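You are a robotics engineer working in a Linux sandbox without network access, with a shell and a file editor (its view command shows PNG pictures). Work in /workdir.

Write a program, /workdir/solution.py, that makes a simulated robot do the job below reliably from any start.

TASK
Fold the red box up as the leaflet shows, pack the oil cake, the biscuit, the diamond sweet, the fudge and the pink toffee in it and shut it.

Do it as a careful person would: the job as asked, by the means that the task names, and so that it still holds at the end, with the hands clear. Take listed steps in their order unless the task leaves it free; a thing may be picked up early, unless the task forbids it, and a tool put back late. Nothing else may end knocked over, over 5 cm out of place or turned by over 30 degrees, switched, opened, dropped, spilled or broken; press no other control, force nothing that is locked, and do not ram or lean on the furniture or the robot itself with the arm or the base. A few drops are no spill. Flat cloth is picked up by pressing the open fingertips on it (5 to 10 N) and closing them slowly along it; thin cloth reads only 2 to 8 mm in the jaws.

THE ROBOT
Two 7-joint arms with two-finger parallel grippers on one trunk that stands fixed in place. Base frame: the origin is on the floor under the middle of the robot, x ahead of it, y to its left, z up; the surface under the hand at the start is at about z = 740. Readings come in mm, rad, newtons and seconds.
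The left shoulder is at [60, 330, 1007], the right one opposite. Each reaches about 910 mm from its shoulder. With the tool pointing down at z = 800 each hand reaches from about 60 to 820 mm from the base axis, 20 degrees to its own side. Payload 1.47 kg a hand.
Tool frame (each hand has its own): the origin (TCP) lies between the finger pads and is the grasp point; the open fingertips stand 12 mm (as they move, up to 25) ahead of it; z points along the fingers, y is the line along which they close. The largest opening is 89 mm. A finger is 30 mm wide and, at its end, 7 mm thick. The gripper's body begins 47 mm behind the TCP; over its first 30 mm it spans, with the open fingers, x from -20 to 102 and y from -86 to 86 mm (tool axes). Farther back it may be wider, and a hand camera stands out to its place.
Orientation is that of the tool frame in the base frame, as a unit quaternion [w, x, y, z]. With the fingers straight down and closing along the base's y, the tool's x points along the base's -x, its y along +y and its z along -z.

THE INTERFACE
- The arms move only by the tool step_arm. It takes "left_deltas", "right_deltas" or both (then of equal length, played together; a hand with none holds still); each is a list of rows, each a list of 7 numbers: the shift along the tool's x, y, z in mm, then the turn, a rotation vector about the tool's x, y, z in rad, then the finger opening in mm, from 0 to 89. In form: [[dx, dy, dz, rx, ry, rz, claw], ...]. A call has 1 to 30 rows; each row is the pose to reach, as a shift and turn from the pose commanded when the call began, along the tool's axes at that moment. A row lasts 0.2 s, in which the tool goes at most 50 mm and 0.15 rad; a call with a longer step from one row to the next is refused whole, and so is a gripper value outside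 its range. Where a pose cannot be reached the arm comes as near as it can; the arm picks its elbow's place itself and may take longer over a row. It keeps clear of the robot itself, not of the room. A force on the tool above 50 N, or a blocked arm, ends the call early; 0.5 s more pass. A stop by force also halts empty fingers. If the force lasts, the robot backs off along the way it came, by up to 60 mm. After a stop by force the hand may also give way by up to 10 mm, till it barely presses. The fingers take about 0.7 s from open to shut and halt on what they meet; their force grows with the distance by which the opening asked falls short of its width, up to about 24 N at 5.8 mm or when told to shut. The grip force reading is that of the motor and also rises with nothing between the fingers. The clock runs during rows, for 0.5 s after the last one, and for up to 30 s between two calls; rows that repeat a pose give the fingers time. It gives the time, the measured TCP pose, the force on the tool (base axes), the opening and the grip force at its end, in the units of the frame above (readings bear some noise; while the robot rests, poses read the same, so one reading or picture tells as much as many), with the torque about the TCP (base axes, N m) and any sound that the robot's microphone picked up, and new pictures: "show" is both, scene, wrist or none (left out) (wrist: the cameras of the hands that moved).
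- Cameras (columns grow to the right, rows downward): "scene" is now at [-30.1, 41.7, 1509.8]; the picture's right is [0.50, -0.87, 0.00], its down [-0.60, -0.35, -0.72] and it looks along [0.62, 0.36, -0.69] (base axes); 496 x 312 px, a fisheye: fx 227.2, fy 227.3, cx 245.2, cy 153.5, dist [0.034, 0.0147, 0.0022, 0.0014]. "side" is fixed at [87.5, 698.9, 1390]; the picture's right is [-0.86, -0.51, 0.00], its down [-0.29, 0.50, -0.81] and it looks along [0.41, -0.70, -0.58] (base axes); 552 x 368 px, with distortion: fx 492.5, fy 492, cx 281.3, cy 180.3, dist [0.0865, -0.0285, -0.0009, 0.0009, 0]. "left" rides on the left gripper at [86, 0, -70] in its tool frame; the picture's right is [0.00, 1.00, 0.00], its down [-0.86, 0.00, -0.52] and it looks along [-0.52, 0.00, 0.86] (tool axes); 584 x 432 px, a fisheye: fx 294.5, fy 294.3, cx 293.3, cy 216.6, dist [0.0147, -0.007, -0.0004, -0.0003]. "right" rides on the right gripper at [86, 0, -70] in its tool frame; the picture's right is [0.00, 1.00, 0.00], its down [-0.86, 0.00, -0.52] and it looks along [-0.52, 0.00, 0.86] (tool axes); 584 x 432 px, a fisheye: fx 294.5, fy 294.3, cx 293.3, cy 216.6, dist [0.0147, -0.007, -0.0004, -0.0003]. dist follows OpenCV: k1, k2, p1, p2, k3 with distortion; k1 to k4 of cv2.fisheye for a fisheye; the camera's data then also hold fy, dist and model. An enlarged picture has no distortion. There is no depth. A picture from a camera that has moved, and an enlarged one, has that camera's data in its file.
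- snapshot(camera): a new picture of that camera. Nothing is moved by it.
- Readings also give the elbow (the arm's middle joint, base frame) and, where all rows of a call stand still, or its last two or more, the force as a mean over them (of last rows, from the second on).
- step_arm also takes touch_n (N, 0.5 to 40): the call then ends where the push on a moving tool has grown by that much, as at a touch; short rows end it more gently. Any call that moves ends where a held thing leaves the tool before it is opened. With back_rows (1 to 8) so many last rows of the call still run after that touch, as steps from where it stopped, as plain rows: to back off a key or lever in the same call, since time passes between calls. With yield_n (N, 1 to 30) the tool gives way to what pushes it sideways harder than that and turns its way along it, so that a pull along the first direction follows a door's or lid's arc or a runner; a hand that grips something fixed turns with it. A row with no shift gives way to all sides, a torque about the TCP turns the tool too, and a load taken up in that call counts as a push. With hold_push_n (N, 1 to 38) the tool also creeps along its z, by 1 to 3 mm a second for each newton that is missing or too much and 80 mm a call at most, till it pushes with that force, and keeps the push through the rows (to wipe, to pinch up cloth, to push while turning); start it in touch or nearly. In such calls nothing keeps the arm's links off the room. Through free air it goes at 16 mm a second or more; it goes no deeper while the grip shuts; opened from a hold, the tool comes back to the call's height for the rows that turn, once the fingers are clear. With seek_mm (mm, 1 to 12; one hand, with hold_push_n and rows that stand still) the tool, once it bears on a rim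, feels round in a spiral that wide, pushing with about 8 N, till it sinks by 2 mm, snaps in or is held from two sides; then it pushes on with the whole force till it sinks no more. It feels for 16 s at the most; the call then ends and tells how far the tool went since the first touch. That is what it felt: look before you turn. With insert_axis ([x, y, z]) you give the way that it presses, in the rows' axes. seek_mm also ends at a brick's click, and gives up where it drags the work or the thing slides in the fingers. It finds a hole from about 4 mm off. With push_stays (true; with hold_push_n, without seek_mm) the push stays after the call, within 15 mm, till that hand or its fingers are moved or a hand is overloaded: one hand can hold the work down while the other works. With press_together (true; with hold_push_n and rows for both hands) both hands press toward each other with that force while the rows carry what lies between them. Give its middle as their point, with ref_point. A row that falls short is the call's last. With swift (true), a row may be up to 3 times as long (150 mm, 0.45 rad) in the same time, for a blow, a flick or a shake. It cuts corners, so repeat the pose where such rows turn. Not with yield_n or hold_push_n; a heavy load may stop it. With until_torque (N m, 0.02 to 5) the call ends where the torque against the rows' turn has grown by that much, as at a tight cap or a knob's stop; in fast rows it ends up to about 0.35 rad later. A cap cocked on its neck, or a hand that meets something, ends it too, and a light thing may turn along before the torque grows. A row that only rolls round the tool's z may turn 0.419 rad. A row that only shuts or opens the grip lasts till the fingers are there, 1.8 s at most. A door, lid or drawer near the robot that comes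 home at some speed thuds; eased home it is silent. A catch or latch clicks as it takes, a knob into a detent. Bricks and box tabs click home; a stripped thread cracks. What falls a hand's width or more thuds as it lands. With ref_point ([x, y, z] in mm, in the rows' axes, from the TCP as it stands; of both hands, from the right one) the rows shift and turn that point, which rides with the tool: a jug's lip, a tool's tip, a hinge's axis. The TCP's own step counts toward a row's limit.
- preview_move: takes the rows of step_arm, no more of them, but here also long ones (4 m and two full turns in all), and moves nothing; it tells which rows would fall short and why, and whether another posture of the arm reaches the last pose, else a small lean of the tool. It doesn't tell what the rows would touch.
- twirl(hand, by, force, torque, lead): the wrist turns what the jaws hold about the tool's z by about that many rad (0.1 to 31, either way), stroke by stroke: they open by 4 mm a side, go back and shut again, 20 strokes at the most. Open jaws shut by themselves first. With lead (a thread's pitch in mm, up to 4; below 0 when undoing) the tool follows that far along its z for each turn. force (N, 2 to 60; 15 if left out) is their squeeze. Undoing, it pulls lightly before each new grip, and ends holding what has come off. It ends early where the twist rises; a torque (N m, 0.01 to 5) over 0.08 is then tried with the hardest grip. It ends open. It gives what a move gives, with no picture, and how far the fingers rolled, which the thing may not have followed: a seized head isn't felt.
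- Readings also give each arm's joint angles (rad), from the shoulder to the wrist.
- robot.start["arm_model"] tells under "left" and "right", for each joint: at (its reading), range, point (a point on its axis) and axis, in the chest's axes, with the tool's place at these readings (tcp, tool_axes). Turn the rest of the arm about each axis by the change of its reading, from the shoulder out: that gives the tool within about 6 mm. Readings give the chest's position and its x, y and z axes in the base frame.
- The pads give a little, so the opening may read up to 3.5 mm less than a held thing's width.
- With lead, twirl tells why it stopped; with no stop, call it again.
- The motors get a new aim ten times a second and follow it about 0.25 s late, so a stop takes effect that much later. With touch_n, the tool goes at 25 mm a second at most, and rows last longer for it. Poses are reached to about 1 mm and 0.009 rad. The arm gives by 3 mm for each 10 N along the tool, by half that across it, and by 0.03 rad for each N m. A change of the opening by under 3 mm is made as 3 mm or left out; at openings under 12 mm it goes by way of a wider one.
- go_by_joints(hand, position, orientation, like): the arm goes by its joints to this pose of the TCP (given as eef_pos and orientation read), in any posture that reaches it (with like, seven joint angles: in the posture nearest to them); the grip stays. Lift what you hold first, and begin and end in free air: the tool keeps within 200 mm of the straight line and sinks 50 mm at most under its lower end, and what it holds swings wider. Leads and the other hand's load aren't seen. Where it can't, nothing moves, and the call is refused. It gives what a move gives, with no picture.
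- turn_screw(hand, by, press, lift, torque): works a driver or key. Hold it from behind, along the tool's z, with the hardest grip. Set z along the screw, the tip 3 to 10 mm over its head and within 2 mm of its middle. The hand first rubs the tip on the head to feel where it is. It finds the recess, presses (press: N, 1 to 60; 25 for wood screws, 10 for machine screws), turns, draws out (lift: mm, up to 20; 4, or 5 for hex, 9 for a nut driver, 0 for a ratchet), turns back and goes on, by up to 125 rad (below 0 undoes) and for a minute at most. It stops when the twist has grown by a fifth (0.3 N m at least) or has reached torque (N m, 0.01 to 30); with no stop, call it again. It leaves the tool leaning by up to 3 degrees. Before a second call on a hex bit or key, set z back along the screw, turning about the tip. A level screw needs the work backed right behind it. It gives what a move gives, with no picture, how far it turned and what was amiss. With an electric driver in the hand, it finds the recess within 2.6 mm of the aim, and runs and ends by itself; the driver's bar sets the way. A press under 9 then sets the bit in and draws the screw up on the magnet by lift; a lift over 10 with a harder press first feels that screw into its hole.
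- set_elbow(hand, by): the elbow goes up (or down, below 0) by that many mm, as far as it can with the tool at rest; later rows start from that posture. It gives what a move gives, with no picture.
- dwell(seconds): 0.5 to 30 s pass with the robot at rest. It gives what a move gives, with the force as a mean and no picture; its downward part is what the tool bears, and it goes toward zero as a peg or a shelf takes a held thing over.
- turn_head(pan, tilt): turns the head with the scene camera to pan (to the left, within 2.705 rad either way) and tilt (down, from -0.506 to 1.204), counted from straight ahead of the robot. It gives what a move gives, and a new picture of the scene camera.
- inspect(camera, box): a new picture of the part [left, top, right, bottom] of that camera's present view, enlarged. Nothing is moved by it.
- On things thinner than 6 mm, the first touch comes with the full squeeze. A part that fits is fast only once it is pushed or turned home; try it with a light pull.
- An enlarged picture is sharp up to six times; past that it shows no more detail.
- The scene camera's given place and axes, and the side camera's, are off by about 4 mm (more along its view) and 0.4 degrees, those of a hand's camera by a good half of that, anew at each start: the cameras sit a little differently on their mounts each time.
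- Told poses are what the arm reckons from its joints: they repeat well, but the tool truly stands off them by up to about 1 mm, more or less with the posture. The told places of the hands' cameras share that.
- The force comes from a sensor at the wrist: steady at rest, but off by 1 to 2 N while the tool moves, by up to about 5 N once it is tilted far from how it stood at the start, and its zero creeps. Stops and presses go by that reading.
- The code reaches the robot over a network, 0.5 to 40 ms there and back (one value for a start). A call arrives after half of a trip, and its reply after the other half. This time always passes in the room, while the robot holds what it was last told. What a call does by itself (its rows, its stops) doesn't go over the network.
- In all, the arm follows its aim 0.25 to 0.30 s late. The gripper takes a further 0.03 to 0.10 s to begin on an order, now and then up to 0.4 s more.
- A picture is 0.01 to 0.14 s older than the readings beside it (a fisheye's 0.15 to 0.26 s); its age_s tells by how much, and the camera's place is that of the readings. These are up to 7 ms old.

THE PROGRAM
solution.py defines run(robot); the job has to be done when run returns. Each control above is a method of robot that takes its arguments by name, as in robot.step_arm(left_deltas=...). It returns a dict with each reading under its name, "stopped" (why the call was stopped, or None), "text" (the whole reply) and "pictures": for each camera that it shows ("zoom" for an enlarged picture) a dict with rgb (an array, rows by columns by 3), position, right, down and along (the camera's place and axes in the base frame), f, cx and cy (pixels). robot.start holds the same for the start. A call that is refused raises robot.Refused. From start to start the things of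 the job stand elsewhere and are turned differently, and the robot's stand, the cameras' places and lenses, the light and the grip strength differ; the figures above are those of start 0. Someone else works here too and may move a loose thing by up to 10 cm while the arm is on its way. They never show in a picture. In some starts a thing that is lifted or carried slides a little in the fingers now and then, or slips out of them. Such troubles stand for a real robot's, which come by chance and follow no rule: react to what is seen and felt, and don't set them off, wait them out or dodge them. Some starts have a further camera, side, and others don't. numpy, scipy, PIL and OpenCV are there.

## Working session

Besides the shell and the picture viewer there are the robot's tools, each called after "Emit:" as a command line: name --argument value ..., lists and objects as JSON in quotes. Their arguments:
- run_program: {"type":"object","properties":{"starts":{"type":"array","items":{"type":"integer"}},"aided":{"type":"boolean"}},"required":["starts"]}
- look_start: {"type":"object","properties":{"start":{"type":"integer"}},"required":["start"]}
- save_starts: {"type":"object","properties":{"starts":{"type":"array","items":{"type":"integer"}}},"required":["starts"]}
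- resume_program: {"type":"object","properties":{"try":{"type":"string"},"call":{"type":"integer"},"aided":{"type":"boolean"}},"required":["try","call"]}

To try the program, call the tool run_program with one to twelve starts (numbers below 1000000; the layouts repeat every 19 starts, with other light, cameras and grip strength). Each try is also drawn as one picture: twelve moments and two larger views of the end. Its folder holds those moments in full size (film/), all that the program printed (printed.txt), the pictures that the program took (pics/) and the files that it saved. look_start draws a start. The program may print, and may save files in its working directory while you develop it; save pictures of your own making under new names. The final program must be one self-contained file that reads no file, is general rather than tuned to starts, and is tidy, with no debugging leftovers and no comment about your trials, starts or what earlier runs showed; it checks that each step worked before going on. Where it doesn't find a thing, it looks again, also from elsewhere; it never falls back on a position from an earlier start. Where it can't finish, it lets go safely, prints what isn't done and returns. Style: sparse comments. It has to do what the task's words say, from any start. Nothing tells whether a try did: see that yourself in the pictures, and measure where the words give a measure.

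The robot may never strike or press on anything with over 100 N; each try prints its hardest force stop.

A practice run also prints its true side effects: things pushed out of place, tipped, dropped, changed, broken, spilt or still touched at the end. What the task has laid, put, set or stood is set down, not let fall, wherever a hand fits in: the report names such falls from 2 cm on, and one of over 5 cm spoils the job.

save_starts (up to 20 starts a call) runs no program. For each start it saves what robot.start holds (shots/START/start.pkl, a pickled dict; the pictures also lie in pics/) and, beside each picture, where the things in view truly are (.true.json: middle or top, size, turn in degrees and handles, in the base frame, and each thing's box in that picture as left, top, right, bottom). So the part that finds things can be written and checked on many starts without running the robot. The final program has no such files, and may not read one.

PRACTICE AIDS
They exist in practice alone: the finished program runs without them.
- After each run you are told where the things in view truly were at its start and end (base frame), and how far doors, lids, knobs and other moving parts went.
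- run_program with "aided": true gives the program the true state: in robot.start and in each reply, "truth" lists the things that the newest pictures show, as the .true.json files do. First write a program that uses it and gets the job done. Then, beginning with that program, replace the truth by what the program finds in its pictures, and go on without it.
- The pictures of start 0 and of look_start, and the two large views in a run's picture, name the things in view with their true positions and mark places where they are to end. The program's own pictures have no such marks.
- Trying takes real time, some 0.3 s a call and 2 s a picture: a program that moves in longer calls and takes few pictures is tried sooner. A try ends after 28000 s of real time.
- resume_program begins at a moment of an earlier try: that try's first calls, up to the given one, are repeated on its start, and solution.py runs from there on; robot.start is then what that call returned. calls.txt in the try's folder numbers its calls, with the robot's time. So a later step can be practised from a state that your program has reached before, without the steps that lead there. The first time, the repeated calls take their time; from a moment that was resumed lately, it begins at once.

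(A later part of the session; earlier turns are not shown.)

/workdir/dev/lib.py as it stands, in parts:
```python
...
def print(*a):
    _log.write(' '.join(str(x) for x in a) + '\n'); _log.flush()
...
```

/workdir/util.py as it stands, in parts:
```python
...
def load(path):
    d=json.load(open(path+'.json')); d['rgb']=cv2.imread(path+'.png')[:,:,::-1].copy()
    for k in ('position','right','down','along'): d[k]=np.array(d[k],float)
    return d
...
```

```bash
cd /workdir && ls && ls dev runs | head -100 && cat mk.sh last.sh && cat dev/lib.py
```

```text
__pycache__
dev
geo.py
last.sh
mk.sh
pics
runs
sheet.py
shots
solution.py
start0
util.py
v
dev:
e1.py
e10.py
e11.py
e12.py
e13.py
e14.py
e15.py
e16.py
e17.py
e2.py
e3.py
e4.py
e5.py
e6.py
e7.py
e8.py
e8b.py
e9.py
job.py
lib.py
moves.py

runs:
002_start0
003_start0
004_start1
005_start1
006_start1
007_start1
008_start1
009_start1
010_start1
011_start1
012_start1
013_start1
014_start1
015_start1
016_start0
017_start14
018_start14
019_start14
020_start14
021_start14
022_start14
023_start14
024_start14
025_start14
026_start14
027_start14
028_start14
029_start14
030_start14
031_start14
032_start14
033_start14
034_start14
035_start14
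#!/bin/bash
cat dev/lib.py "$@" > solution.py; python3 -m py_compile solution.py
#!/bin/bash
R=$(ls -dt runs/* | head -1); date; echo $R; cat $R/printed.txt $(find $R -name log.txt) | cut -c1-300 | sed -E 's/ [A-Z]+=-?0\b//g; s/, 74[12].0\]/]/; s/\.0\b//g; s/ +/ /g'
import numpy as np, cv2, pickle, time, re
from scipy.spatial.transform import Rotation as Ro
np.set_printoptions(suppress=True, linewidth=200, precision=2)
D = np.array([[-1, 0, 0], [0, 1, 0], [0, 0, -1.]])
def rx(a): return Ro.from_euler('x', a, degrees=True).as_matrix()
def ry(a): return Ro.from_euler('y', a, degrees=True).as_matrix()
def rz(a): return Ro.from_euler('z', a, degrees=True).as_matrix()
def V(*a): return np.array(a, float)
_log = open('log.txt', 'w')
def print(*a):
    _log.write(' '.join(str(x) for x in a) + '\n'); _log.flush()
def short(n): return ''.join(w[0] for w in n.split()[2:]).upper()
class Bot:
    def __init__(s, robot):
        s.rb = robot; s.r = robot.start; s.cmd = {}; s.g = {}; s.n = 0; s.T = {}
        for h in ('left', 'right'):
            s.sync(h); s.g[h] = min(89, s.r[h + '_gripper_width'])
        s.note(s.r)
    def note(s, r):
        if 'left_eef_pos' in r: s.r = r
        for t in r.get('truth') or []: s.T[t['name']] = t
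        s.seen = [t['name'] for t in r.get('truth') or []]
        return r
    def call(s, name, **k):
        s.n += 1
        return s.note(getattr(s.rb, name)(**k))
    def pose(s, h):
        q = s.r[h + '_orientation']
        return np.array(s.r[h + '_eef_pos'], float), Ro.from_quat([q[1], q[2], q[3], q[0]]).as_matrix()
    def sync(s, h): s.cmd[h] = s.pose(h)
    def F(s, h): return np.array(s.r.get(h + '_mean force', s.r[h + '_force']))
    def rows(s, h, path):
        p0, R0 = s.cmd[h]
        return [[float(v) for v in np.r_[R0.T @ (p - p0), Ro.from_matrix(R0.T @ R).as_rotvec(), g]] for p, R, g in path]
    def line(s, a, b, step=35, turn=0.12, n=None):
        w = Ro.from_matrix(a[1].T @ b[1]).as_rotvec()
        n = n or int(max(np.linalg.norm(b[0] - a[0]) / step, np.linalg.norm(w) / turn)) + 1
        return [(a[0] + (b[0] - a[0]) * t, a[1] @ Ro.from_rotvec(w * t).as_matrix(), b[2]) for t in np.arange(1, n + 1) / n]
    def play(s, paths, show='none', **k):
        n = max(len(p) for p in paths.values())
        paths = {h: list(p) + [p[-1]] * (n - len(p)) for h, p in paths.items()}
        m = -(-n // 30); size = -(-n // m)
        for i in range(0, n, size):
            part = {h: p[i:i + size] for h, p in paths.items()}
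            kw = {h + '_deltas': s.rows(h, p) for h, p in part.items()}
            if show != 'none' and i + size >= n: kw['show'] = show
            r = s.call('step_arm', **kw, **k)
            row = re.search(r'in row (\d+)', r['stopped'] or '')
            for h, p in part.items():
                if row and "on the row's line" in r['stopped']:
                    j = int(row.group(1)) - 1; pts = [s.cmd[h]] + [x[:2] for x in p]; m = s.pose(h)[0]; best = None
                    for a, c in zip(pts[max(0, j - 3):j + 1], pts[max(0, j - 3) + 1:j + 2]):
                        d = c[0] - a[0]; t = np.clip((m - a[0]) @ d / (d @ d + 1e-9), 0, 1); x = a[0] + t * d
                        if best is None or np.linalg.norm(x - m) < best[0]:
                            best = (np.linalg.norm(x - m), x, a[1] @ Ro.from_rotvec(t * Ro.from_matrix(a[1].T @ c[1]).as_rotvec()).as_matrix())
                    s.cmd[h] = best[1:]; s.g[h] = p[j][2]
                    continue
                s.cmd[h] = p[-1][:2]; s.g[h] = p[-1][2]
                if r['stopped'] or 'hold_push_n' in k: s.sync(h)
            if r['stopped'] and 'left the tool' in r['stopped']:
                j = i + int(row.group(1)) - 1 if row else i + size - 1; print('    (left the tool)')
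                for h in ('left', 'right'): s.sync(h)
                return s.play({h: s.line(s.cmd[h], p[min(j, n - 1)]) + p[j + 1:] for h, p in paths.items()}, show, **k)
            if r['stopped']:
                if 'changed by as much' not in r['stopped']: print('   ', r['stopped'][:300])
                break
        return r
    def go(s, h, p=None, R=None, g=None, step=35, turn=0.12, hold=0, **k):
        b = (s.cmd[h][0] if p is None else np.array(p, float), s.cmd[h][1] if R is None else R, s.g[h] if g is None else g)
        path = s.line(s.cmd[h], b, step, turn)
        return s.play({h: path + [path[-1]] * hold}, **k)
    def say(s, tag='', hs=('left', 'right')):
        print(f"[{s.n}] t={s.r['time']} {tag}", *[f"| {h[0]} e={(s.pose(h)[0]-s.cmd[h][0]).round(1)} F={s.F(h).round(1)} w={s.r[h+'_gripper_width']}" for h in hs], *[l for l in s.r['text'].split('\n') if 'sound' in l or 'click' in l or 'hear' in l])
    def angles(s):
        b = s.T.get('red box', {})
        print('      box', b.get('centre'), b.get('yaw'), b.get('tilt'), ' '.join(f"{short(n)}={s.T[n]['now']:.0f}" for n in sorted(s.seen) if 'now' in s.T[n]))
def project(c, P):
    P = np.asarray(P, float); Q = (P - c['position']) @ np.array([c['right'], c['down'], c['along']]).T
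    x, y, z = Q[..., 0], Q[..., 1], Q[..., 2]
    if c.get('model') == 'fisheye':
        r = np.hypot(x, y) + 1e-9; t = np.arctan2(r, z); k = c['dist']
        td = t * (1 + k[0] * t**2 + k[1] * t**4 + k[2] * t**6 + k[3] * t**8); u = x / r * td; v = y / r * td
    else:
        u = x / z; v = y / z
        if 'dist' in c:
            k1, k2, p1, p2, k3 = c['dist']; r2 = u * u + v * v; g = 1 + k1 * r2 + k2 * r2**2 + k3 * r2**3
            u, v = u * g + 2 * p1 * u * v + p2 * (r2 + 2 * u * u), v * g + p1 * (r2 + 2 * v * v) + 2 * p2 * u * v
    return np.stack([c['f'] * u + c['cx'], c.get('fy', c['f']) * v + c['cy']], -1)
def zoom(b, cam, P, half):
    c = b.rb.start['pictures'].get(cam)
    if cam in ('left', 'right'):
        p, R = b.pose(cam); c = dict(c, position=p + R @ V(86, 0, -70), right=R @ V(0, 1, 0), down=R @ V(-.857, 0, -.516), along=R @ V(-.516, 0, .857))
    elif cam == 'scene' and hasattr(b, 'scene'): c = b.scene
    u, v = project(c, P)
    return b.call('inspect', camera=cam, box=[int(u - half), int(v - half), int(u + half), int(v + half)])
def hat(w): return np.array([[0, -w[2], w[1]], [w[2], 0, -w[0]], [-w[1], w[0], 0]])
class Kin:
    def __init__(s, start, h):
        m = start['arm_model'][h]; s.h = h
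        s.at = np.array(m['at']); s.lim = np.array(m['range']); s.pt = np.array(m['point']); s.ax = np.array(m['axis'])
        s.ax = s.ax / np.linalg.norm(s.ax, axis=1)[:, None]
        s.tcp = np.array(m['tcp']); s.R = np.array(m['tool_axes']).T; s.c = np.array(start['chest position'])
        s.K = [hat(a) for a in s.ax]; s.K2 = [k @ k for k in s.K]
    def fk(s, q):
        R = np.eye(3); t = s.c.copy(); P = []; A = []
        for i, d in enumerate(q - s.at):
            P.append(R @ s.pt[i] + t); A.append(R @ s.ax[i])
            R = R @ (np.eye(3) + np.sin(d) * s.K[i] + (1 - np.cos(d)) * s.K2[i]); t = P[-1] - R @ s.pt[i]
        return R @ s.tcp + t, R @ s.R, np.array(P), np.array(A)
    def ik(s, p, R, q, rest=None, n=60):
        q = np.array(q, float); rest = q.copy() if rest is None else rest
        for k in range(n):
            p1, R1, P, A = s.fk(q)
            e = np.r_[(p - p1) / 300, Ro.from_matrix(R @ R1.T).as_rotvec()]
            J = np.vstack([np.cross(A, p1 - P).T / 300, A.T])
            Ji = J.T @ np.linalg.inv(J @ J.T + 1e-3 * np.eye(6))
            d = Ji @ e
            if k < n - 10: d += (np.eye(7) - Ji @ J) @ ((rest - q) * V(1, 0, 1, 0, .3, 0, 0)) * 0.3
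            q = q + d / max(1, np.abs(d).max() / 0.4)
            q[6] = (q[6] + np.pi) % (2 * np.pi) - np.pi
            q[:6] = np.clip(q[:6], s.lim[:6, 0], s.lim[:6, 1])
        return q, np.linalg.norm(e)
    def posture(s, p, R, swing=0.0):
        sg = 1 if s.h == 'right' else -1
        w = p - 245 * R[:, 2] - s.c - s.pt[0]
        az = np.arctan2(w[1], w[0]) * sg
        q0 = V(az - swing, 0.3, swing, 1.9, 0, 1.3, 0)
        return s.ik(p, R, q0)
def quat(R):
    q = Ro.from_matrix(R).as_quat(); return [float(q[3]), float(q[0]), float(q[1]), float(q[2])]
def jump(b, h, p, R, swing=0.0):
    q, e = Kin(b.rb.start, h).posture(p, R, swing)
    r = b.call('go_by_joints', hand=h, position=[float(v) for v in p], orientation=quat(R), like=[float(v) for v in q])
    b.sync(h); print('jump', h, q, round(e, 3), '->', r[h + '_joint angles'], r['time'], r['stopped'])
    return r
def reach(g): return float(np.interp(g, [0, 15, 30, 50, 70, 89], [24.7, 25.1, 25.0, 22.8, 18.8, 12.2]))
```

```bash
cd /workdir && cat dev/moves.py dev/job.py dev/e10.py dev/e17.py
```

```text
T0 = np.array([[0, 1, 0], [1, 0, 0], [0, 0, -1.]])
FLIP = rz(180)
def finger(x, z, tilt, g, u=0., y=0., lean=0.):
    """Pose that puts the fingertips' point u (along the closing line) at (x, y, z); the tool leans toward +x."""
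    R = rx(-lean) @ ry(tilt) @ T0
    return V(x, y, z) - R @ V(0, u, reach(g)), R, g
def turned(path, az, flip=False, at=(0, 0, 0)):
    Q = rz(az)
    return [(Q @ p + at, Q @ R @ FLIP if flip else Q @ R, g) for p, R, g in path]
def holder(e, x, y, z, g, lean=25):
    R = rz(90 - 90 * e) @ rx(-lean) @ T0
    return V(x, y, z + 3) - R @ V(15, 0, reach(g)), R, g
def polar(hx, rho, th, off=0., hz=1.5):
    t = np.radians(th)
    return hx + rho * np.cos(t) + off * np.sin(t), hz + rho * np.sin(t) - off * np.cos(t)
def lift_path(hx, w, bite, top, n, grow=0.):
    e = hx + w; pad = lambda x, z, t=4: finger(x, z, t, 34, 17)
    P = [pad(e + 7, 3), pad(e + 6, 0), pad(e + 4, 0), pad(e + 1, 0), pad(e - bite * .3, 0), pad(e - bite * .7, 0), pad(e - bite, 0), pad(e - bite, 0)]
    for a in np.linspace(0, top, n + 1)[1:]:
        t = np.radians(a); r = w - bite - grow * a / top
        P.append(pad(hx + r * np.cos(t) - 2 * np.sin(t), (r + 3) * np.sin(t), np.interp(a, [15, 70], [4, 22])))
    return P + [pad(*polar(hx, w - 3, top - 8), 22), pad(*polar(hx, w + 8, top - 22), 24), pad(*polar(hx, w + 20, top - 38), 27)]
def crease_path(hx, rho, peak, y=0.):
    P = [finger(hx + x, z, t, 0, y=y) for x, z, t in ((72, 24, 12), (68, 8, 15), (62, 5, 17), (55, 5, 17), (51, 6, 17), (48, 10, 17), (45, 15, 17), (40.5, 21, 17), (34.5, 26, 17), (27.5, 30, 18), (17.5, 33, 20))]
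    off = lambda a: np.interp(a, (90, 105, 120, 135, 150), (4, 0, -2, -3, -4))
    return P + [finger(*polar(hx, rho, a, off(a)), np.interp(a, [90, 140], [23, 36]), 0, y=y) for a in np.r_[np.linspace(90, peak - 3, 6), peak, peak, peak]]
def ear_path(sx, e, gap, z=19):
    at = lambda x, y, h=z, g=24: finger(sx * (81.5 + x), h, 0, g, -sx * g / 2, e * (78 + y), e * 20)
    P = [at(41, 52, 66), at(41, 52, 40), at(41, 52), at(22, 57)]
    for a in np.arange(12.5, 126, 12.5):
        s, c = np.sin(np.radians(a)), np.cos(np.radians(a))
        k = np.interp(a, [0, 70, 100], [9, 7, 0]); r = np.interp(a, [0, 70, 100], [43, 44, 42])
        x = np.interp(a, [0, 60], [4, 1]) - r * s + 1.5 * c + k
        P.append(at(x, r * c + 1.5 * s + 14, z, max(24, np.interp(a, [75, 110], [14, 4]) - x)))
    P += [at(-29, -17, z, 33), at(-26, -22, z, 29)] + [at(3 - gap, -24, z, gap)] * 4
    return P + [at(-31, -14, z, 36), at(-38, 2, z, 46), at(-38, 20, z, 56), at(-36, 32, z + 14, 56), at(-36, 36, 72, 56)]
def roll_path():
    P = [finger(205, 30, 25, 0), finger(190, 16, 25, 0), finger(178, 16, 25, 0)]
    P += [finger(*polar(81.5, 88, a, o), 25, 0) for a, o in ((26, 14), (38, 13), (50, 12), (64, 10), (78, 8), (90, 5), (100, 2))]
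    I = lambda x, z, t, g: finger(x, z, t, g, -g / 2)
    P += [I(60, 82, 25, 25), I(51, 74, 25, 50), I(44, 64, 22, 62), I(40, 54, 20, 58), I(39, 47, 16, 50), I(39, 41, 12, 47), I(42, 33, 9, 42), I(47, 26, 6, 37), I(54, 20, 3, 30), I(62, 17, 0, 22), I(69, 16, 0, 15)]
    return P + [finger(78.1, 16, 0, 11)] * 2 + [finger(78.1, z, 0, 9) for z in (16, 16, 12, 8, 6, 6)]
class Job(Bot):
    def locate(s):
        s.call('snapshot', camera='side')
        t = s.T['red box']; s.c = V(*t['centre'][:2], 740); s.Rb = rz(t['yaw']); s.angles()
    def W(s, path): return [(s.c + s.Rb @ p, s.Rb @ R, g) for p, R, g in path]
    def dense(s, paths):
        out = {h: [] for h in paths}; n = max(len(p) for p in paths.values()); last = dict(s.cmd)
        for i in range(n):
            nxt = {h: p[min(i, len(p) - 1)] for h, p in paths.items()}
            m = max(len(s.line(last[h], nxt[h], 45, .14)) for h in paths)
            for h in paths: out[h] += s.line(last[h], nxt[h], n=m); last[h] = nxt[h]
        return out
    def do(s, tag='', **paths):
        P = s.dense({h: s.W(p) for h, p in paths.items()})
        r = s.play(P)
        if tag: s.say(f"{tag} ({max(len(p) for p in P.values())})"); s.angles()
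        return r
    def local(s, h, u=0):
        p, R = s.pose(h); return (s.Rb.T @ (p + R @ V(0, u, reach(s.g[h])) - s.c)).round(1)
    def jumpto(s, h, pose):
        p, R, g = s.W([pose])[0]; jump(s, h, p, R)
def up(pose, dz): return (pose[0] + V(0, 0, dz),) + pose[1:]
def pressing(H, n, d=14, tail=2):
    return [up(H, -d * .4), up(H, -d * .8)] + [up(H, -d)] * (n - 2 - tail) + [up(H, -d * .5), up(H, -1)][-tail:] * (tail > 0)
def park(b, left=None, right=None):
    """Both hands high and apart; left and right are the azimuths of their cameras in the box frame."""
    P = {}
    for h, az, y in (('left', left, -150), ('right', right, 150)):
        p, R = b.cmd[h]; p = b.Rb.T @ (p - b.c); R = b.Rb.T @ R
        now = np.degrees(np.arctan2(R[1, 0], R[0, 0])); now = (now - 30) % 360 + 30 if h == 'left' else now
        az = now if az is None else az
        P[h] = [(V(p[0], p[1] + np.sign(y) * 20, max(p[2], 110)), R, b.g[h]), (V(0, y, 140), rz(now - 90) @ T0, b.g[h])]
        P[h] += [(V(0, y, 140), rz(a - 90) @ T0, b.g[h]) for a in np.linspace(now, az, 4)[1:]]
    b.do(**P)
def Fb(b, h): return (b.Rb.T @ b.F(h)).round(1)
def touch(b, h, pose, n=1.5):
    b.go(h, *b.W([pose])[0], step=3, touch_n=n)
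def hold(b, h, H, steps=(9, 17, 24, 28)):
    touch(b, h, up(H, -8), 2); b.sunk = b.pose(h)[1][:, 2] * steps[-1] * .8
    for n in steps:
        d = b.F(h) * V(1, 1, 0); p, R = b.pose(h); b.sync(h); b.sunk += d
        b.play({h: [(p + d * t, R, H[2]) for t in (.5, 1, 1, 1, 1)]}, hold_push_n=n, push_stays=True)
    print('   hold', h, Fb(b, h), b.sunk)
def unhold(b, h, H, dz=20):
    p, R = b.pose(h); b.cmd[h] = (p + b.sunk, R)
    b.play({h: [(x, R, H[2]) for x in (p + b.sunk * .5, p, p + V(0, 0, 8), p + V(0, 0, dz), p + V(0, 0, dz))]}); b.say('unhold', [h]); b.sync(h)
def lift(b, w, T, hx, width, N, top, n=12):
    g = 40; out = b.Rb @ T([(V(1, 0, 0), np.eye(3), 0)])[0][0]
    pad = lambda x, z: T([finger(x, z, 6, g, g / 2)])[0]
    e = hx + width
    touch(b, w, pad(e + 8, -5)); z = b.local(w, 0)[2] - 2.1 - 1.5; print('   z0', z + 1.5)
    bite = 4.5
    b.do(**{w: [pad(e + x, z) for x in (6, 3, -.5, -bite, -bite, -bite)]})
    for _ in range(3):
        miss = N - b.F(w) @ out
        if abs(miss) < 1: break
        bite += np.clip(miss / 1.4, -3, 5); b.do(**{w: [pad(e - bite, z)] * 3})
    print('   bite', round(bite, 1), Fb(b, w))
    def tip():
        p, R = b.pose(w); q = p + R @ V(0, 0, reach(g)) - b.c
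        return q @ out + g / 2 + .8, q[2] - 2
    shift = tip()[0] + 1 - e; b.c += out * shift; bite += shift; print('   shift', round(shift, 1))
    r = width - bite
    arc = lambda A: [pad(hx + r * np.cos(t), z + 1.5 * min(1, t * 10) + (r + 3) * np.sin(t)) for t in np.radians(np.r_[A, A[-1]])]
    b.do('lift', **{w: arc(np.linspace(0, top - 20, 9)[1:])})
    x, zz = tip(); now = np.degrees(np.arctan2(zz, x - hx)); print('   now', now, np.hypot(x - hx, zz))
    b.do('lift', **{w: arc(np.linspace(top - 20, 2 * top - 20 - now, 7)[1:])})
    t = np.radians(top)
    b.do(**{w: [pad(hx + (width + d) * np.cos(t) + a, (width + d) * np.sin(t) + c) for d, a, c in ((-1, 0, 0), (2, 6, -2), (2, 25, -5))]}); b.angles()
def side(b, sx, peak=152):
    w, h = ('left', 'right') if sx > 0 else ('right', 'left')
    H = holder(sx, -20 * sx, 0, 0, 0); T = lambda P: turned(P, 90 - 90 * sx, sx < 0)
    S = T([finger(139.5, 4, 6, 40, 20)])[0]; C = T(crease_path(81.5, 38, peak, -15))
    b.do(**{h: [up(H, 60), up(H, 4)], w: [up(S, 90), S]}); hold(b, h, H)
    lift(b, w, T, 81.5, 50, 12.5, 52)
    if b.T['red box ' + ('right' if sx > 0 else 'left') + ' side']['now'] < 10: raise SystemExit
    b.do('crease', **{w: C[:12]}); b.do('crease', **{w: C[12:] + C[-1:] * 52}); print(b.local(w))
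    b.do('off', **{w: T([finger(*polar(81.5, 40, a, 12), 30, 0, y=-15) for a in (125, 105, 85)] + [finger(115, 50, 20, 0), finger(125, 90, 10, 0)])})
    unhold(b, h, H)
def ear(b, sx, e, gap=26):
    w, h = ('right', 'left') if e > 0 else ('left', 'right'); H = holder(-e, -20 * sx, -30 * e, 0, 60)
    P = ear_path(sx, e, gap)
    b.do(**{w: [up(P[0], 25), P[0]], h: [up(H, 70 if b.cmd[h][0][2] > 810 else 10), up(H, 4)]}); hold(b, h, H, (10,))
    b.do('ear', **{w: P[1:-5] + P[-6:-5] * 6})
    b.do('off', **{w: P[-5:] + [up(P[-1], 20)]}); unhold(b, h, H)
def scoop(b, w, T, hx, width, N, s, h0=24):
    g = 40; out = b.Rb @ T([(V(1, 0, 0), np.eye(3), 0)])[0][0]
    def pad(x, z, tilt=6, roll=0, yaw=0):
        R = rz(-yaw * s) @ rx(roll * s) @ ry(tilt) @ T0
        return T([(V(x, 15 * s, z) - R @ V(15 * s, g / 2, reach(g)), R, g)])[0]
    e = hx + width
    touch(b, w, pad(e + 8, -5)); z = b.local(w, 0)[2] - 2.1 - 1.5; print('   z0', z + 1.5)
    bite = 4.5
    b.do(**{w: [pad(e + x, z) for x in (6, 3, -.5, -bite, -bite, -bite)]})
    for _ in range(3):
        miss = N - b.F(w) @ out
        if abs(miss) < 1: break
        bite += np.clip(miss / 1.4, -3, 5); b.do(**{w: [pad(e - bite, z)] * 3})
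    print('   bite', round(bite, 1), Fb(b, w))
    x = e - bite - h0 ** 2 / 2 / width * 1.3
    b.do('up', **{w: [pad(e - bite + (x - e + bite) * t * t, z + (h0 + 2) * t, 6 + 4 * t, 0, -4 * t) for t in (.15, .4, .7, 1)]})
    b.do('roll', **{w: [pad(x, h0, 10 + 15 * t, 25 * t, -4) for t in (.25, .5, .75, 1)]})
    b.do('yaw', **{w: [pad(x + 6 * t * t, h0, 25, 25, -4 + 26 * t) for t in (.25, .5, .75, 1)]})
    r = width - 6
    for A in (np.linspace(18, 35, 4), np.linspace(40, 62, 5)):
        b.do('arc', **{w: [pad(hx + r * np.cos(t) + 2, r * np.sin(t) - 2, 25, 25, 22) for t in np.radians(np.r_[A, A[-1], A[-1]])]})
    b.do('off', **{w: [pad(hx + 80, 90, 25, 20, 15), pad(hx + 115, 80, 25, 10, 5), pad(hx + 130, 60, 25, 0, 0)]})
def front(b):
    H = holder(1, 0, 35, 0, 50); T = lambda P: turned(P, -90, True)
    S = T([finger(194, 4, 6, 40, 20)])[0]
    b.do(right=[up(H, 70), up(H, 4)], left=[up(S, 90), S]); hold(b, 'right', H)
    scoop(b, 'left', T, 81.5, 104.5, 10, -1); print('calls', b.n)
    roll(b); unhold(b, 'right', H, 70)
def roll(b):
    T = lambda P: turned(P, -90, True); C = T(roll_path())
    for a, c in ((0, 10), (10, 13), (13, 15), (15, 17), (17, 19), (19, 23), (23, 29)): b.do(f'roll {c}', left=C[a:c]); print(b.local('left'))
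    b.do('off', left=T([finger(70, 16, 0, 40)] * 2 + [finger(70, 90, 0, 40)]))
def run(robot):
    b = Job(robot); b.locate()
    side(b, 1); park(b, left=270); b.locate()
    side(b, -1); park(b); b.locate(); print('calls', b.n)
    for sx in (-1, 1): ear(b, sx, 1)
    park(b, left=90); b.locate()
    for sx in (-1, 1): ear(b, sx, -1)
    park(b, left=180); b.locate(); print('calls', b.n)
    front(b); park(b); b.locate()
def run(robot):
    b = Job(robot); b.locate(); b.g['left'] = 0; T = lambda P: turned(P, -90, True); C = T(roll_path())
    I = lambda x, z, t, g: finger(x, z, t, g, -g / 2)
    b.do('roll', left=C[:17])
    b.do('low', left=T([I(46, 26, 6, 38), I(49, 15, 3, 35), I(53, 7, 0, 30), I(55, 5.5, 0, 28)]))
    b.do('pinch', left=T([finger(73, 5.5, 0, 18), finger(78, 5.5, 0, 8), finger(78, 5.5, 0, 0), finger(78, 5.5, 0, 0)])); print(b.r['text'])
    b.do('pull', left=T([finger(x, 5.5, 0, 0) for x in (82, 86, 86, 86)]))
    b.do('back', left=T([finger(x, 5.5, 0, 0) for x in (82, 78, 78)]))
    b.do('ease', left=T([finger(78, 5.5, 0, 12)] * 3))
    b.do('off', left=T([finger(70, 8, 0, 40)] * 2 + [finger(70, 90, 0, 40)])); b.locate()
```

```bash
cd /workdir && tail -8 runs/035_start14/calls.txt | cut -c1-200; ls runs/035_start14 runs/035_start14/film; cat geo.py sheet.py util.py; ls start0/pics v | head -80
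```

```text
95 199.0 s step_arm
96 199.8 s step_arm
97 201.5 s step_arm
98 202.9 s step_arm
99 204.1 s step_arm
100 206.1 s step_arm
101 208.3 s step_arm
102 208.3 s snapshot
runs/035_start14:
calls.txt
film
film.png
log.txt
pics
printed.txt
solution.py

runs/035_start14/film:
00_0s.png
01_12s.png
02_29s.png
03_46s.png
04_66s.png
05_77s.png
06_101s.png
07_118s.png
08_146s.png
09_163s.png
10_191s.png
11_208s.png
import numpy as np, cv2
from scipy.spatial import cKDTree
from scipy.spatial.transform import Rotation as Ro
def rx(a): return Ro.from_euler('x', a, degrees=True).as_matrix()
def ry(a): return Ro.from_euler('y', a, degrees=True).as_matrix()
def rz(a): return Ro.from_euler('z', a, degrees=True).as_matrix()
def V(*a): return np.array(a, float)
def reach(g): return float(np.interp(g, [0, 15, 30, 50, 70, 89], [24.7, 25.1, 25.0, 22.8, 18.8, 12.2]))
def boxpts(x0,x1,y0,y1,z0,z1,s=2.5):
    ax=[np.linspace(a,b,max(2,int(abs(b-a)/s)+1)) for a,b in ((x0,x1),(y0,y1),(z0,z1))]
    G=np.stack(np.meshgrid(*ax,indexing='ij'),-1); m=np.ones(G.shape[:3],bool); m[1:-1,1:-1,1:-1]=False
    return G[m]
def rod(a,b,r,hx,s=2.5):
    out=[]
    for t in np.linspace(0,1,int(np.linalg.norm(np.subtract(b,a))/s)+2):
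        c=np.add(a,t*np.subtract(b,a))
        for an in np.arange(8)*np.pi/4:
            for x in np.linspace(-hx,hx,5): out.append((x,c[0]+r*np.cos(an),c[1]+r*np.sin(an)))
    return np.array(out)
_c={}
def gripper(g):
    g=round(g)
    if g in _c: return _c[g]
    r=reach(g); h=g/2; P={}
    ky=np.interp(g,[0,50,89],[46,68,80]); kz=np.interp(g,[0,50,89],[-42,-50,-65])
    f=np.vstack([boxpts(-15,15,h,h+7,r-8,r,1.5),boxpts(-15,15,h,h+13,r-37,r-8,1.5)])
    k=np.vstack([rod((h+10,r-43),(h+10,r-40),6,13),rod((h+10,r-43),(ky,kz),6,7),rod((ky,kz),(35,-80),6,7),rod((h+10,r-43),(20,-52),5,13)])
    P['f+']=f; P['f-']=f*V(1,-1,1); P['k+']=k; P['k-']=k*V(1,-1,1)
    P['body']=np.vstack([boxpts(-24,24,-51,51,-80,-46,4),boxpts(-32,32,-51,51,-120,-80,4),boxpts(-38,38,-45,45,-250,-120,5),boxpts(-56,-33,-17,17,-118,-80,4)])
    P['cam']=np.vstack([boxpts(72,108,-18,18,-98,-62,4),boxpts(36,80,-6,6,-125,-90,4)])
    _c[g]=P; return P
def place(p,R,g): return {k:v@R.T+p for k,v in gripper(g).items()}
def dist(A,B,lim=25):
    out={}
    for kb,vb in B.items():
        t=cKDTree(vb)
        for ka,va in A.items():
            d=t.query(va,distance_upper_bound=lim)[0].min()
            if d<lim: out[ka+'/'+kb]=round(float(d),1)
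    return out
POLY={'base':[(-81.5,-81.5),(81.5,-81.5),(81.5,81.5),(-81.5,81.5)],
 'RS':[(81.5,-78.5),(131.5,-78.5),(131.5,78.5),(81.5,78.5)],
 'RBE':[(85.5,78),(130,78),(130,115),(121,136),(85.5,136)],
 'BW':[(-81.5,81.5),(81.5,81.5),(81.5,131.5),(-81.5,131.5)],
 'L':[(-77,131.5),(77,131.5),(77,285),(-77,285)],
 'RW':[(77,137),(100,150),(118,183),(118,261),(77,277)],
 'TF':[(-71,285),(71,285),(60,326),(-60,326)],
 'FW':[(-81.5,-81.5),(81.5,-81.5),(81.5,-131.2),(-81.5,-131.2)],
 'WT':[(-79,-131.2),(79,-131.2),(79,-138),(-79,-138)],
 'IW':[(-79,-138),(79,-138),(76,-186),(-76,-186)]}
POLY['RFE']=[(x,-y) for x,y in POLY['RBE']]
for a,b in (('LS','RS'),('LBE','RBE'),('LFE','RFE'),('LW','RW')): POLY[a]=[(-x,y) for x,y in POLY[b]]
HINGE={'RS':('base',(81.5,0),(0,-1)),'LS':('base',(-81.5,0),(0,1)),'RBE':('RS',(0,78),(1,0)),'LBE':('LS',(0,78),(1,0)),'RFE':('RS',(0,-78),(-1,0)),'LFE':('LS',(0,-78),(-1,0)),
 'BW':('base',(0,81.5),(1,0)),'L':('BW',(0,131.5),(1,0)),'TF':('L',(0,285),(1,0)),'RW':('L',(77,0),(0,-1)),'LW':('L',(-77,0),(0,1)),
 'FW':('base',(0,-81.5),(-1,0)),'WT':('FW',(0,-131.2),(-1,0)),'IW':('WT',(0,-138),(-1,0))}
def frame(n,A):
    if n=='base': return np.eye(3),np.zeros(3)
    par,pt,ax=HINGE[n]; R0,t0=frame(par,A); pt=V(*pt,1.5); R=Ro.from_rotvec(V(*ax,0)*np.radians(A.get(n,0))).as_matrix()
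    return R0@R,R0@(pt-R@pt)+t0
_p={}
def panels(A):
    out={}
    for n,poly in POLY.items():
        if n not in _p:
            q=np.array(poly,np.float32); lo,hi=q.min(0),q.max(0)
            G=np.stack(np.meshgrid(np.linspace(lo[0],hi[0],int((hi[0]-lo[0])/2)+1),np.linspace(lo[1],hi[1],int((hi[1]-lo[1])/2)+1)),-1).reshape(-1,2)
            G=G[[cv2.pointPolygonTest(q,(float(a),float(b)),False)>=0 for a,b in G]]
            _p[n]=np.vstack([np.c_[G,0*G[:,0]],np.c_[G,0*G[:,0]+3]])
        R,t=frame(n,A); out[n]=_p[n]@R.T+t
    return out
def low(G): return min((v[:,2].min().round(1),k) for k,v in G.items())
def draw(scenes,views=('xz',),s=1.5,lim=((-200,200),(-220,200),(-10,260)),cols=3,path='v/b.png'):
    ims=[]
    for sc in scenes:
        for vw in views:
            i,j=['xyz'.index(c) for c in vw]; W=int((lim[i][1]-lim[i][0])*s); H=int((lim[j][1]-lim[j][0])*s); im=np.full((H,W,3),255,np.uint8)
            if j==2: im[int(lim[2][1]*s):]=200
            for G,col in zip(sc,((40,40,220),(200,100,0),(0,150,0))):
                for v in G.values():
                    u=((v[:,i]-lim[i][0])*s).astype(int); w=((lim[j][1]-v[:,j])*s).astype(int); m=(u>=0)&(u<W)&(w>=0)&(w<H); im[w[m],u[m]]=col
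            im[0]=0; im[:,0]=0; ims.append(im)
    H=max(i.shape[0] for i in ims); W=max(i.shape[1] for i in ims); ims=[np.pad(i,((0,H-i.shape[0]),(0,W-i.shape[1]),(0,0))) for i in ims]
    while len(ims)%cols: ims.append(ims[0]*0)
    cv2.imwrite(path,np.vstack([np.hstack(ims[k:k+cols]) for k in range(0,len(ims),cols)]))
import sys, glob, cv2, numpy as np, os
# sheet.py RUN cols size pattern...
run=sys.argv[1]
if run=='last': run=sorted(glob.glob('runs/*'),key=os.path.getmtime)[-1]
elif not os.path.isdir(run): run=glob.glob(f'runs/{run}*')[0]
cols=int(sys.argv[2]); W=int(sys.argv[3])
fs=[]
for p in sys.argv[4:]: fs+=glob.glob(f'{run}/pics/{p}.png')+glob.glob(f'{run}/{p}.png')
fs=sorted(set(f for f in fs if '/000_' not in f and 'film.png' not in f))
ims=[cv2.imread(f) for f in fs]
H=int(max(W*i.shape[0]/i.shape[1] for i in ims))
out=[]
for f,i in zip(fs,ims):
    i=cv2.resize(i,(W,int(W*i.shape[0]/i.shape[1])),interpolation=cv2.INTER_AREA); o=np.zeros((H,W,3),np.uint8); o[:i.shape[0]]=i
    cv2.putText(o,os.path.basename(f)[:-4],(3,16),0,0.55,(0,255,0),2); out.append(o)
while len(out)%cols: out.append(out[0]*0)
cv2.imwrite('v/a.png',np.vstack([np.hstack(out[i:i+cols]) for i in range(0,len(out),cols)])); print(run,len(fs))
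import numpy as np, cv2, json
def load(path):
    d=json.load(open(path+'.json')); d['rgb']=cv2.imread(path+'.png')[:,:,::-1].copy()
    for k in ('position','right','down','along'): d[k]=np.array(d[k],float)
    return d
def project(c,P):
    P=np.asarray(P,float); Q=(P-c['position'])@np.array([c['right'],c['down'],c['along']]).T
    x,y,z=Q[...,0],Q[...,1],Q[...,2]
    if c.get('model')=='fisheye':
        r=np.hypot(x,y)+1e-9; t=np.arctan2(r,z); k=c['dist']
        td=t*(1+k[0]*t**2+k[1]*t**4+k[2]*t**6+k[3]*t**8); u=x/r*td; v=y/r*td
    else:
        u=x/z; v=y/z
        if 'dist' in c:
            k1,k2,p1,p2,k3=c['dist']; r2=u*u+v*v; g=1+k1*r2+k2*r2**2+k3*r2**3
            u,v=u*g+2*p1*u*v+p2*(r2+2*u*u), v*g+p1*(r2+2*v*v)+2*p2*u*v
    return np.stack([c['f']*u+c['cx'],c.get('fy',c['f'])*v+c['cy']],-1)
def ortho(c,ctr,yaw,xr,yr,s=3,z=742):
    xs=np.arange(xr[0],xr[1],1/s); ys=np.arange(yr[1],yr[0],-1/s)
    X,Y=np.meshgrid(xs,ys); a=np.radians(yaw)
    P=np.stack([ctr[0]+X*np.cos(a)-Y*np.sin(a),ctr[1]+X*np.sin(a)+Y*np.cos(a),X*0+z],-1)
    uv=project(c,P).astype(np.float32)
    return cv2.remap(c['rgb'],uv[...,0],uv[...,1],cv2.INTER_CUBIC)
start0/pics:
000_left.json
000_left.png
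000_right.json
000_right.png
000_scene.json
000_scene.png
000_side.json
000_side.png

v:
a.png
all_left.png
all_right.png
all_scene.png
all_side.png
b.png
```

View /workdir/start0/pics/000_scene.png

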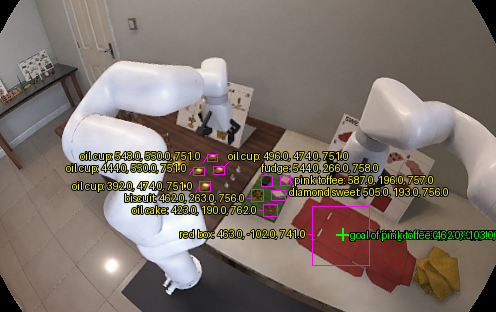

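View /workdir/runs/035_start14/film/11_208s.png

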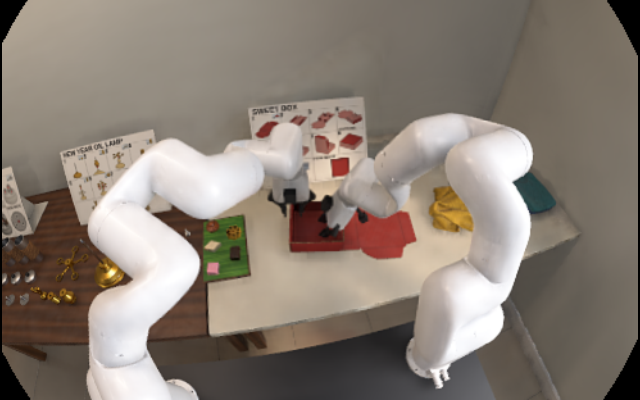

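```bash
cd /workdir && ls runs/*/pics | grep -i zoom | head -20; python3 -c "
import json
d=json.load(open('shots/14/pics/000_scene.true.json'))
for t in d['things']: print(json.dumps(t)[:420])
"
```

```text
002_zoom.json
002_zoom.png
004_zoom.json
004_zoom.png
005_zoom.json
005_zoom.png
008_zoom.json
008_zoom.png
002_zoom.json
002_zoom.png
003_zoom.json
003_zoom.png
004_zoom.json
004_zoom.png
005_zoom.json
005_zoom.png
006_zoom.json
006_zoom.png
007_zoom.json
007_zoom.png
{"name": "red box", "centre": [522.0, -128.0, 741.0], "size": [163.0, 163.0, 3.0], "yaw": 170.0, "tilt": 0, "foot_top_z": [740.0, 743.0], "box": [224, 165, 266, 198]}
{"name": "oil cake", "centre": [601.0, 210.0, 762.0], "size": [47.0, 47.0, 29.0], "yaw": 91.0, "tilt": 0, "foot_top_z": [748.0, 777.0], "box": [159, 172, 169, 182]}
{"name": "red box inside", "top": [522.0, -130.0, 743.0], "size": [136.0, 126.0], "yaw": 170.0}
{"name": "biscuit", "centre": [562.0, 137.0, 756.0], "size": [49.0, 49.0, 16.0], "yaw": 91.0, "tilt": 0, "foot_top_z": [748.0, 764.0], "box": [175, 176, 187, 188]}
{"name": "diamond sweet", "centre": [519.0, 208.0, 756.0], "size": [58.0, 38.0, 17.0], "yaw": 99.0, "tilt": 0, "foot_top_z": [748.0, 765.0], "box": [158, 187, 171, 197]}
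{"name": "fudge", "centre": [480.0, 135.0, 758.0], "size": [44.0, 30.0, 20.0], "yaw": 175.0, "tilt": 0, "foot_top_z": [748.0, 768.0], "box": [178, 192, 186, 205]}
{"name": "pink toffee", "centre": [437.0, 206.0, 757.0], "size": [34.0, 34.0, 18.0], "yaw": 84.0, "tilt": 0, "foot_top_z": [748.0, 766.0], "box": [159, 205, 170, 215]}
{"name": "red box right side", "centre": [417.0, -110.0, 741.0], "moves": "turns", "axis": [0.17, 0.98, 0.0], "pivot": [442.0, -114.0, 741.0], "now": -0.0, "shut_open": [90.0, 0.0], "box": [226, 197, 267, 209]}
{"name": "red box front wall", "centre": [541.0, -23.0, 741.0], "moves": "turns", "axis": [0.98, -0.17, 0.0], "pivot": [536.0, -48.0, 741.0], "now": -0.0, "shut_open": [90.0, 0.0], "box": [212, 166, 226, 200]}
{"name": "red box right front ear", "centre": [436.0, -4.0, 741.0], "handles": [[444.0, 18.0, 741.0]], "moves": "turns", "axis": [0.98, -0.17, 0.0], "pivot": [430.0, -32.0, 741.0], "now": -0.0, "shut_open": [90.0, 0.0], "box": [210, 198, 226, 209]}
{"name": "red box wall top", "centre": [546.0, 5.0, 741.0], "moves": "turns", "axis": [0.98, -0.17, 0.0], "pivot": [545.0, 1.0, 741.0], "now": -0.0, "shut_open": [90.0, 0.0], "box": [211, 167, 215, 198]}
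{"name": "red box back wall", "centre": [503.0, -233.0, 741.0], "moves": "turns", "axis": [-0.98, 0.17, 0.0], "pivot": [508.0, -208.0, 741.0], "now": -0.0, "shut_open": [90.0, 0.0], "box": [262, 164, 279, 197]}
{"name": "red box left side", "centre": [627.0, -147.0, 741.0], "moves": "turns", "axis": [-0.17, -0.98, 0.0], "pivot": [602.0, -142.0, 741.0], "now": -0.0, "shut_open": [90.0, 0.0], "box": [227, 157, 262, 166]}
{"name": "red box inner wall", "centre": [550.0, 33.0, 741.0], "handles": [[553.0, 49.0, 741.0]], "moves": "turns", "axis": [0.98, -0.17, 0.0], "pivot": [546.0, 8.0, 741.0], "now": 0.0, "shut_open": [90.0, 0.0], "box": [198, 167, 213, 198]}
{"name": "red box right back ear", "centre": [399.0, -214.0, 741.0], "handles": [[399.0, -236.0, 741.0]], "moves": "turns", "axis": [-0.98, 0.17, 0.0], "pivot": [403.0, -186.0, 741.0], "now": 0.0, "shut_open": [90.0, 0.0], "box": [266, 197, 281, 208]}
{"name": "red box left front ear", "centre": [646.0, -41.0, 741.0], "handles": [[640.0, -17.0, 741.0]], "moves": "turns", "axis": [0.98, -0.17, 0.0], "pivot": [641.0, -70.0, 741.0], "now": -0.0, "shut_open": [90.0, 0.0], "box": [213, 158, 227, 167]}
```

```bash
cd /workdir && ls runs/002_start0/pics runs/003_start0/pics; python3 sheet.py 002 2 700 '*zoom'
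```

```text
runs/002_start0/pics:
000_left.json
000_left.png
000_right.json
000_right.png
000_scene.json
000_scene.png
000_side.json
000_side.png
001_right.json
001_right.png
002_zoom.json
002_zoom.png
003_right.json
003_right.png
004_zoom.json
004_zoom.png
005_zoom.json
005_zoom.png
006_right.json
006_right.png
006_scene.json
006_scene.png
007_scene.json
007_scene.png
008_zoom.json
008_zoom.png

runs/003_start0/pics:
000_left.json
000_left.png
000_right.json
000_right.png
000_scene.json
000_scene.png
000_side.json
000_side.png
001_right.json
001_right.png
002_zoom.json
002_zoom.png
003_zoom.json
003_zoom.png
004_zoom.json
004_zoom.png
005_zoom.json
005_zoom.png
006_zoom.json
006_zoom.png
007_zoom.json
007_zoom.png
008_right.json
008_right.png
008_scene.json
008_scene.png
009_zoom.json
009_zoom.png
010_right.json
010_right.png
010_scene.json
010_scene.png
011_zoom.json
011_zoom.png
012_right.json
012_right.png
012_scene.json
012_scene.png
013_zoom.json
013_zoom.png
014_right.json
014_right.png
014_scene.json
014_scene.png
015_right.json
015_right.png
015_scene.json
015_scene.png
016_scene.json
016_scene.png
017_zoom.json
017_zoom.png
018_zoom.json
018_zoom.png
019_zoom.json
019_zoom.png
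020_zoom.json
020_zoom.png
runs/002_start0 4
```

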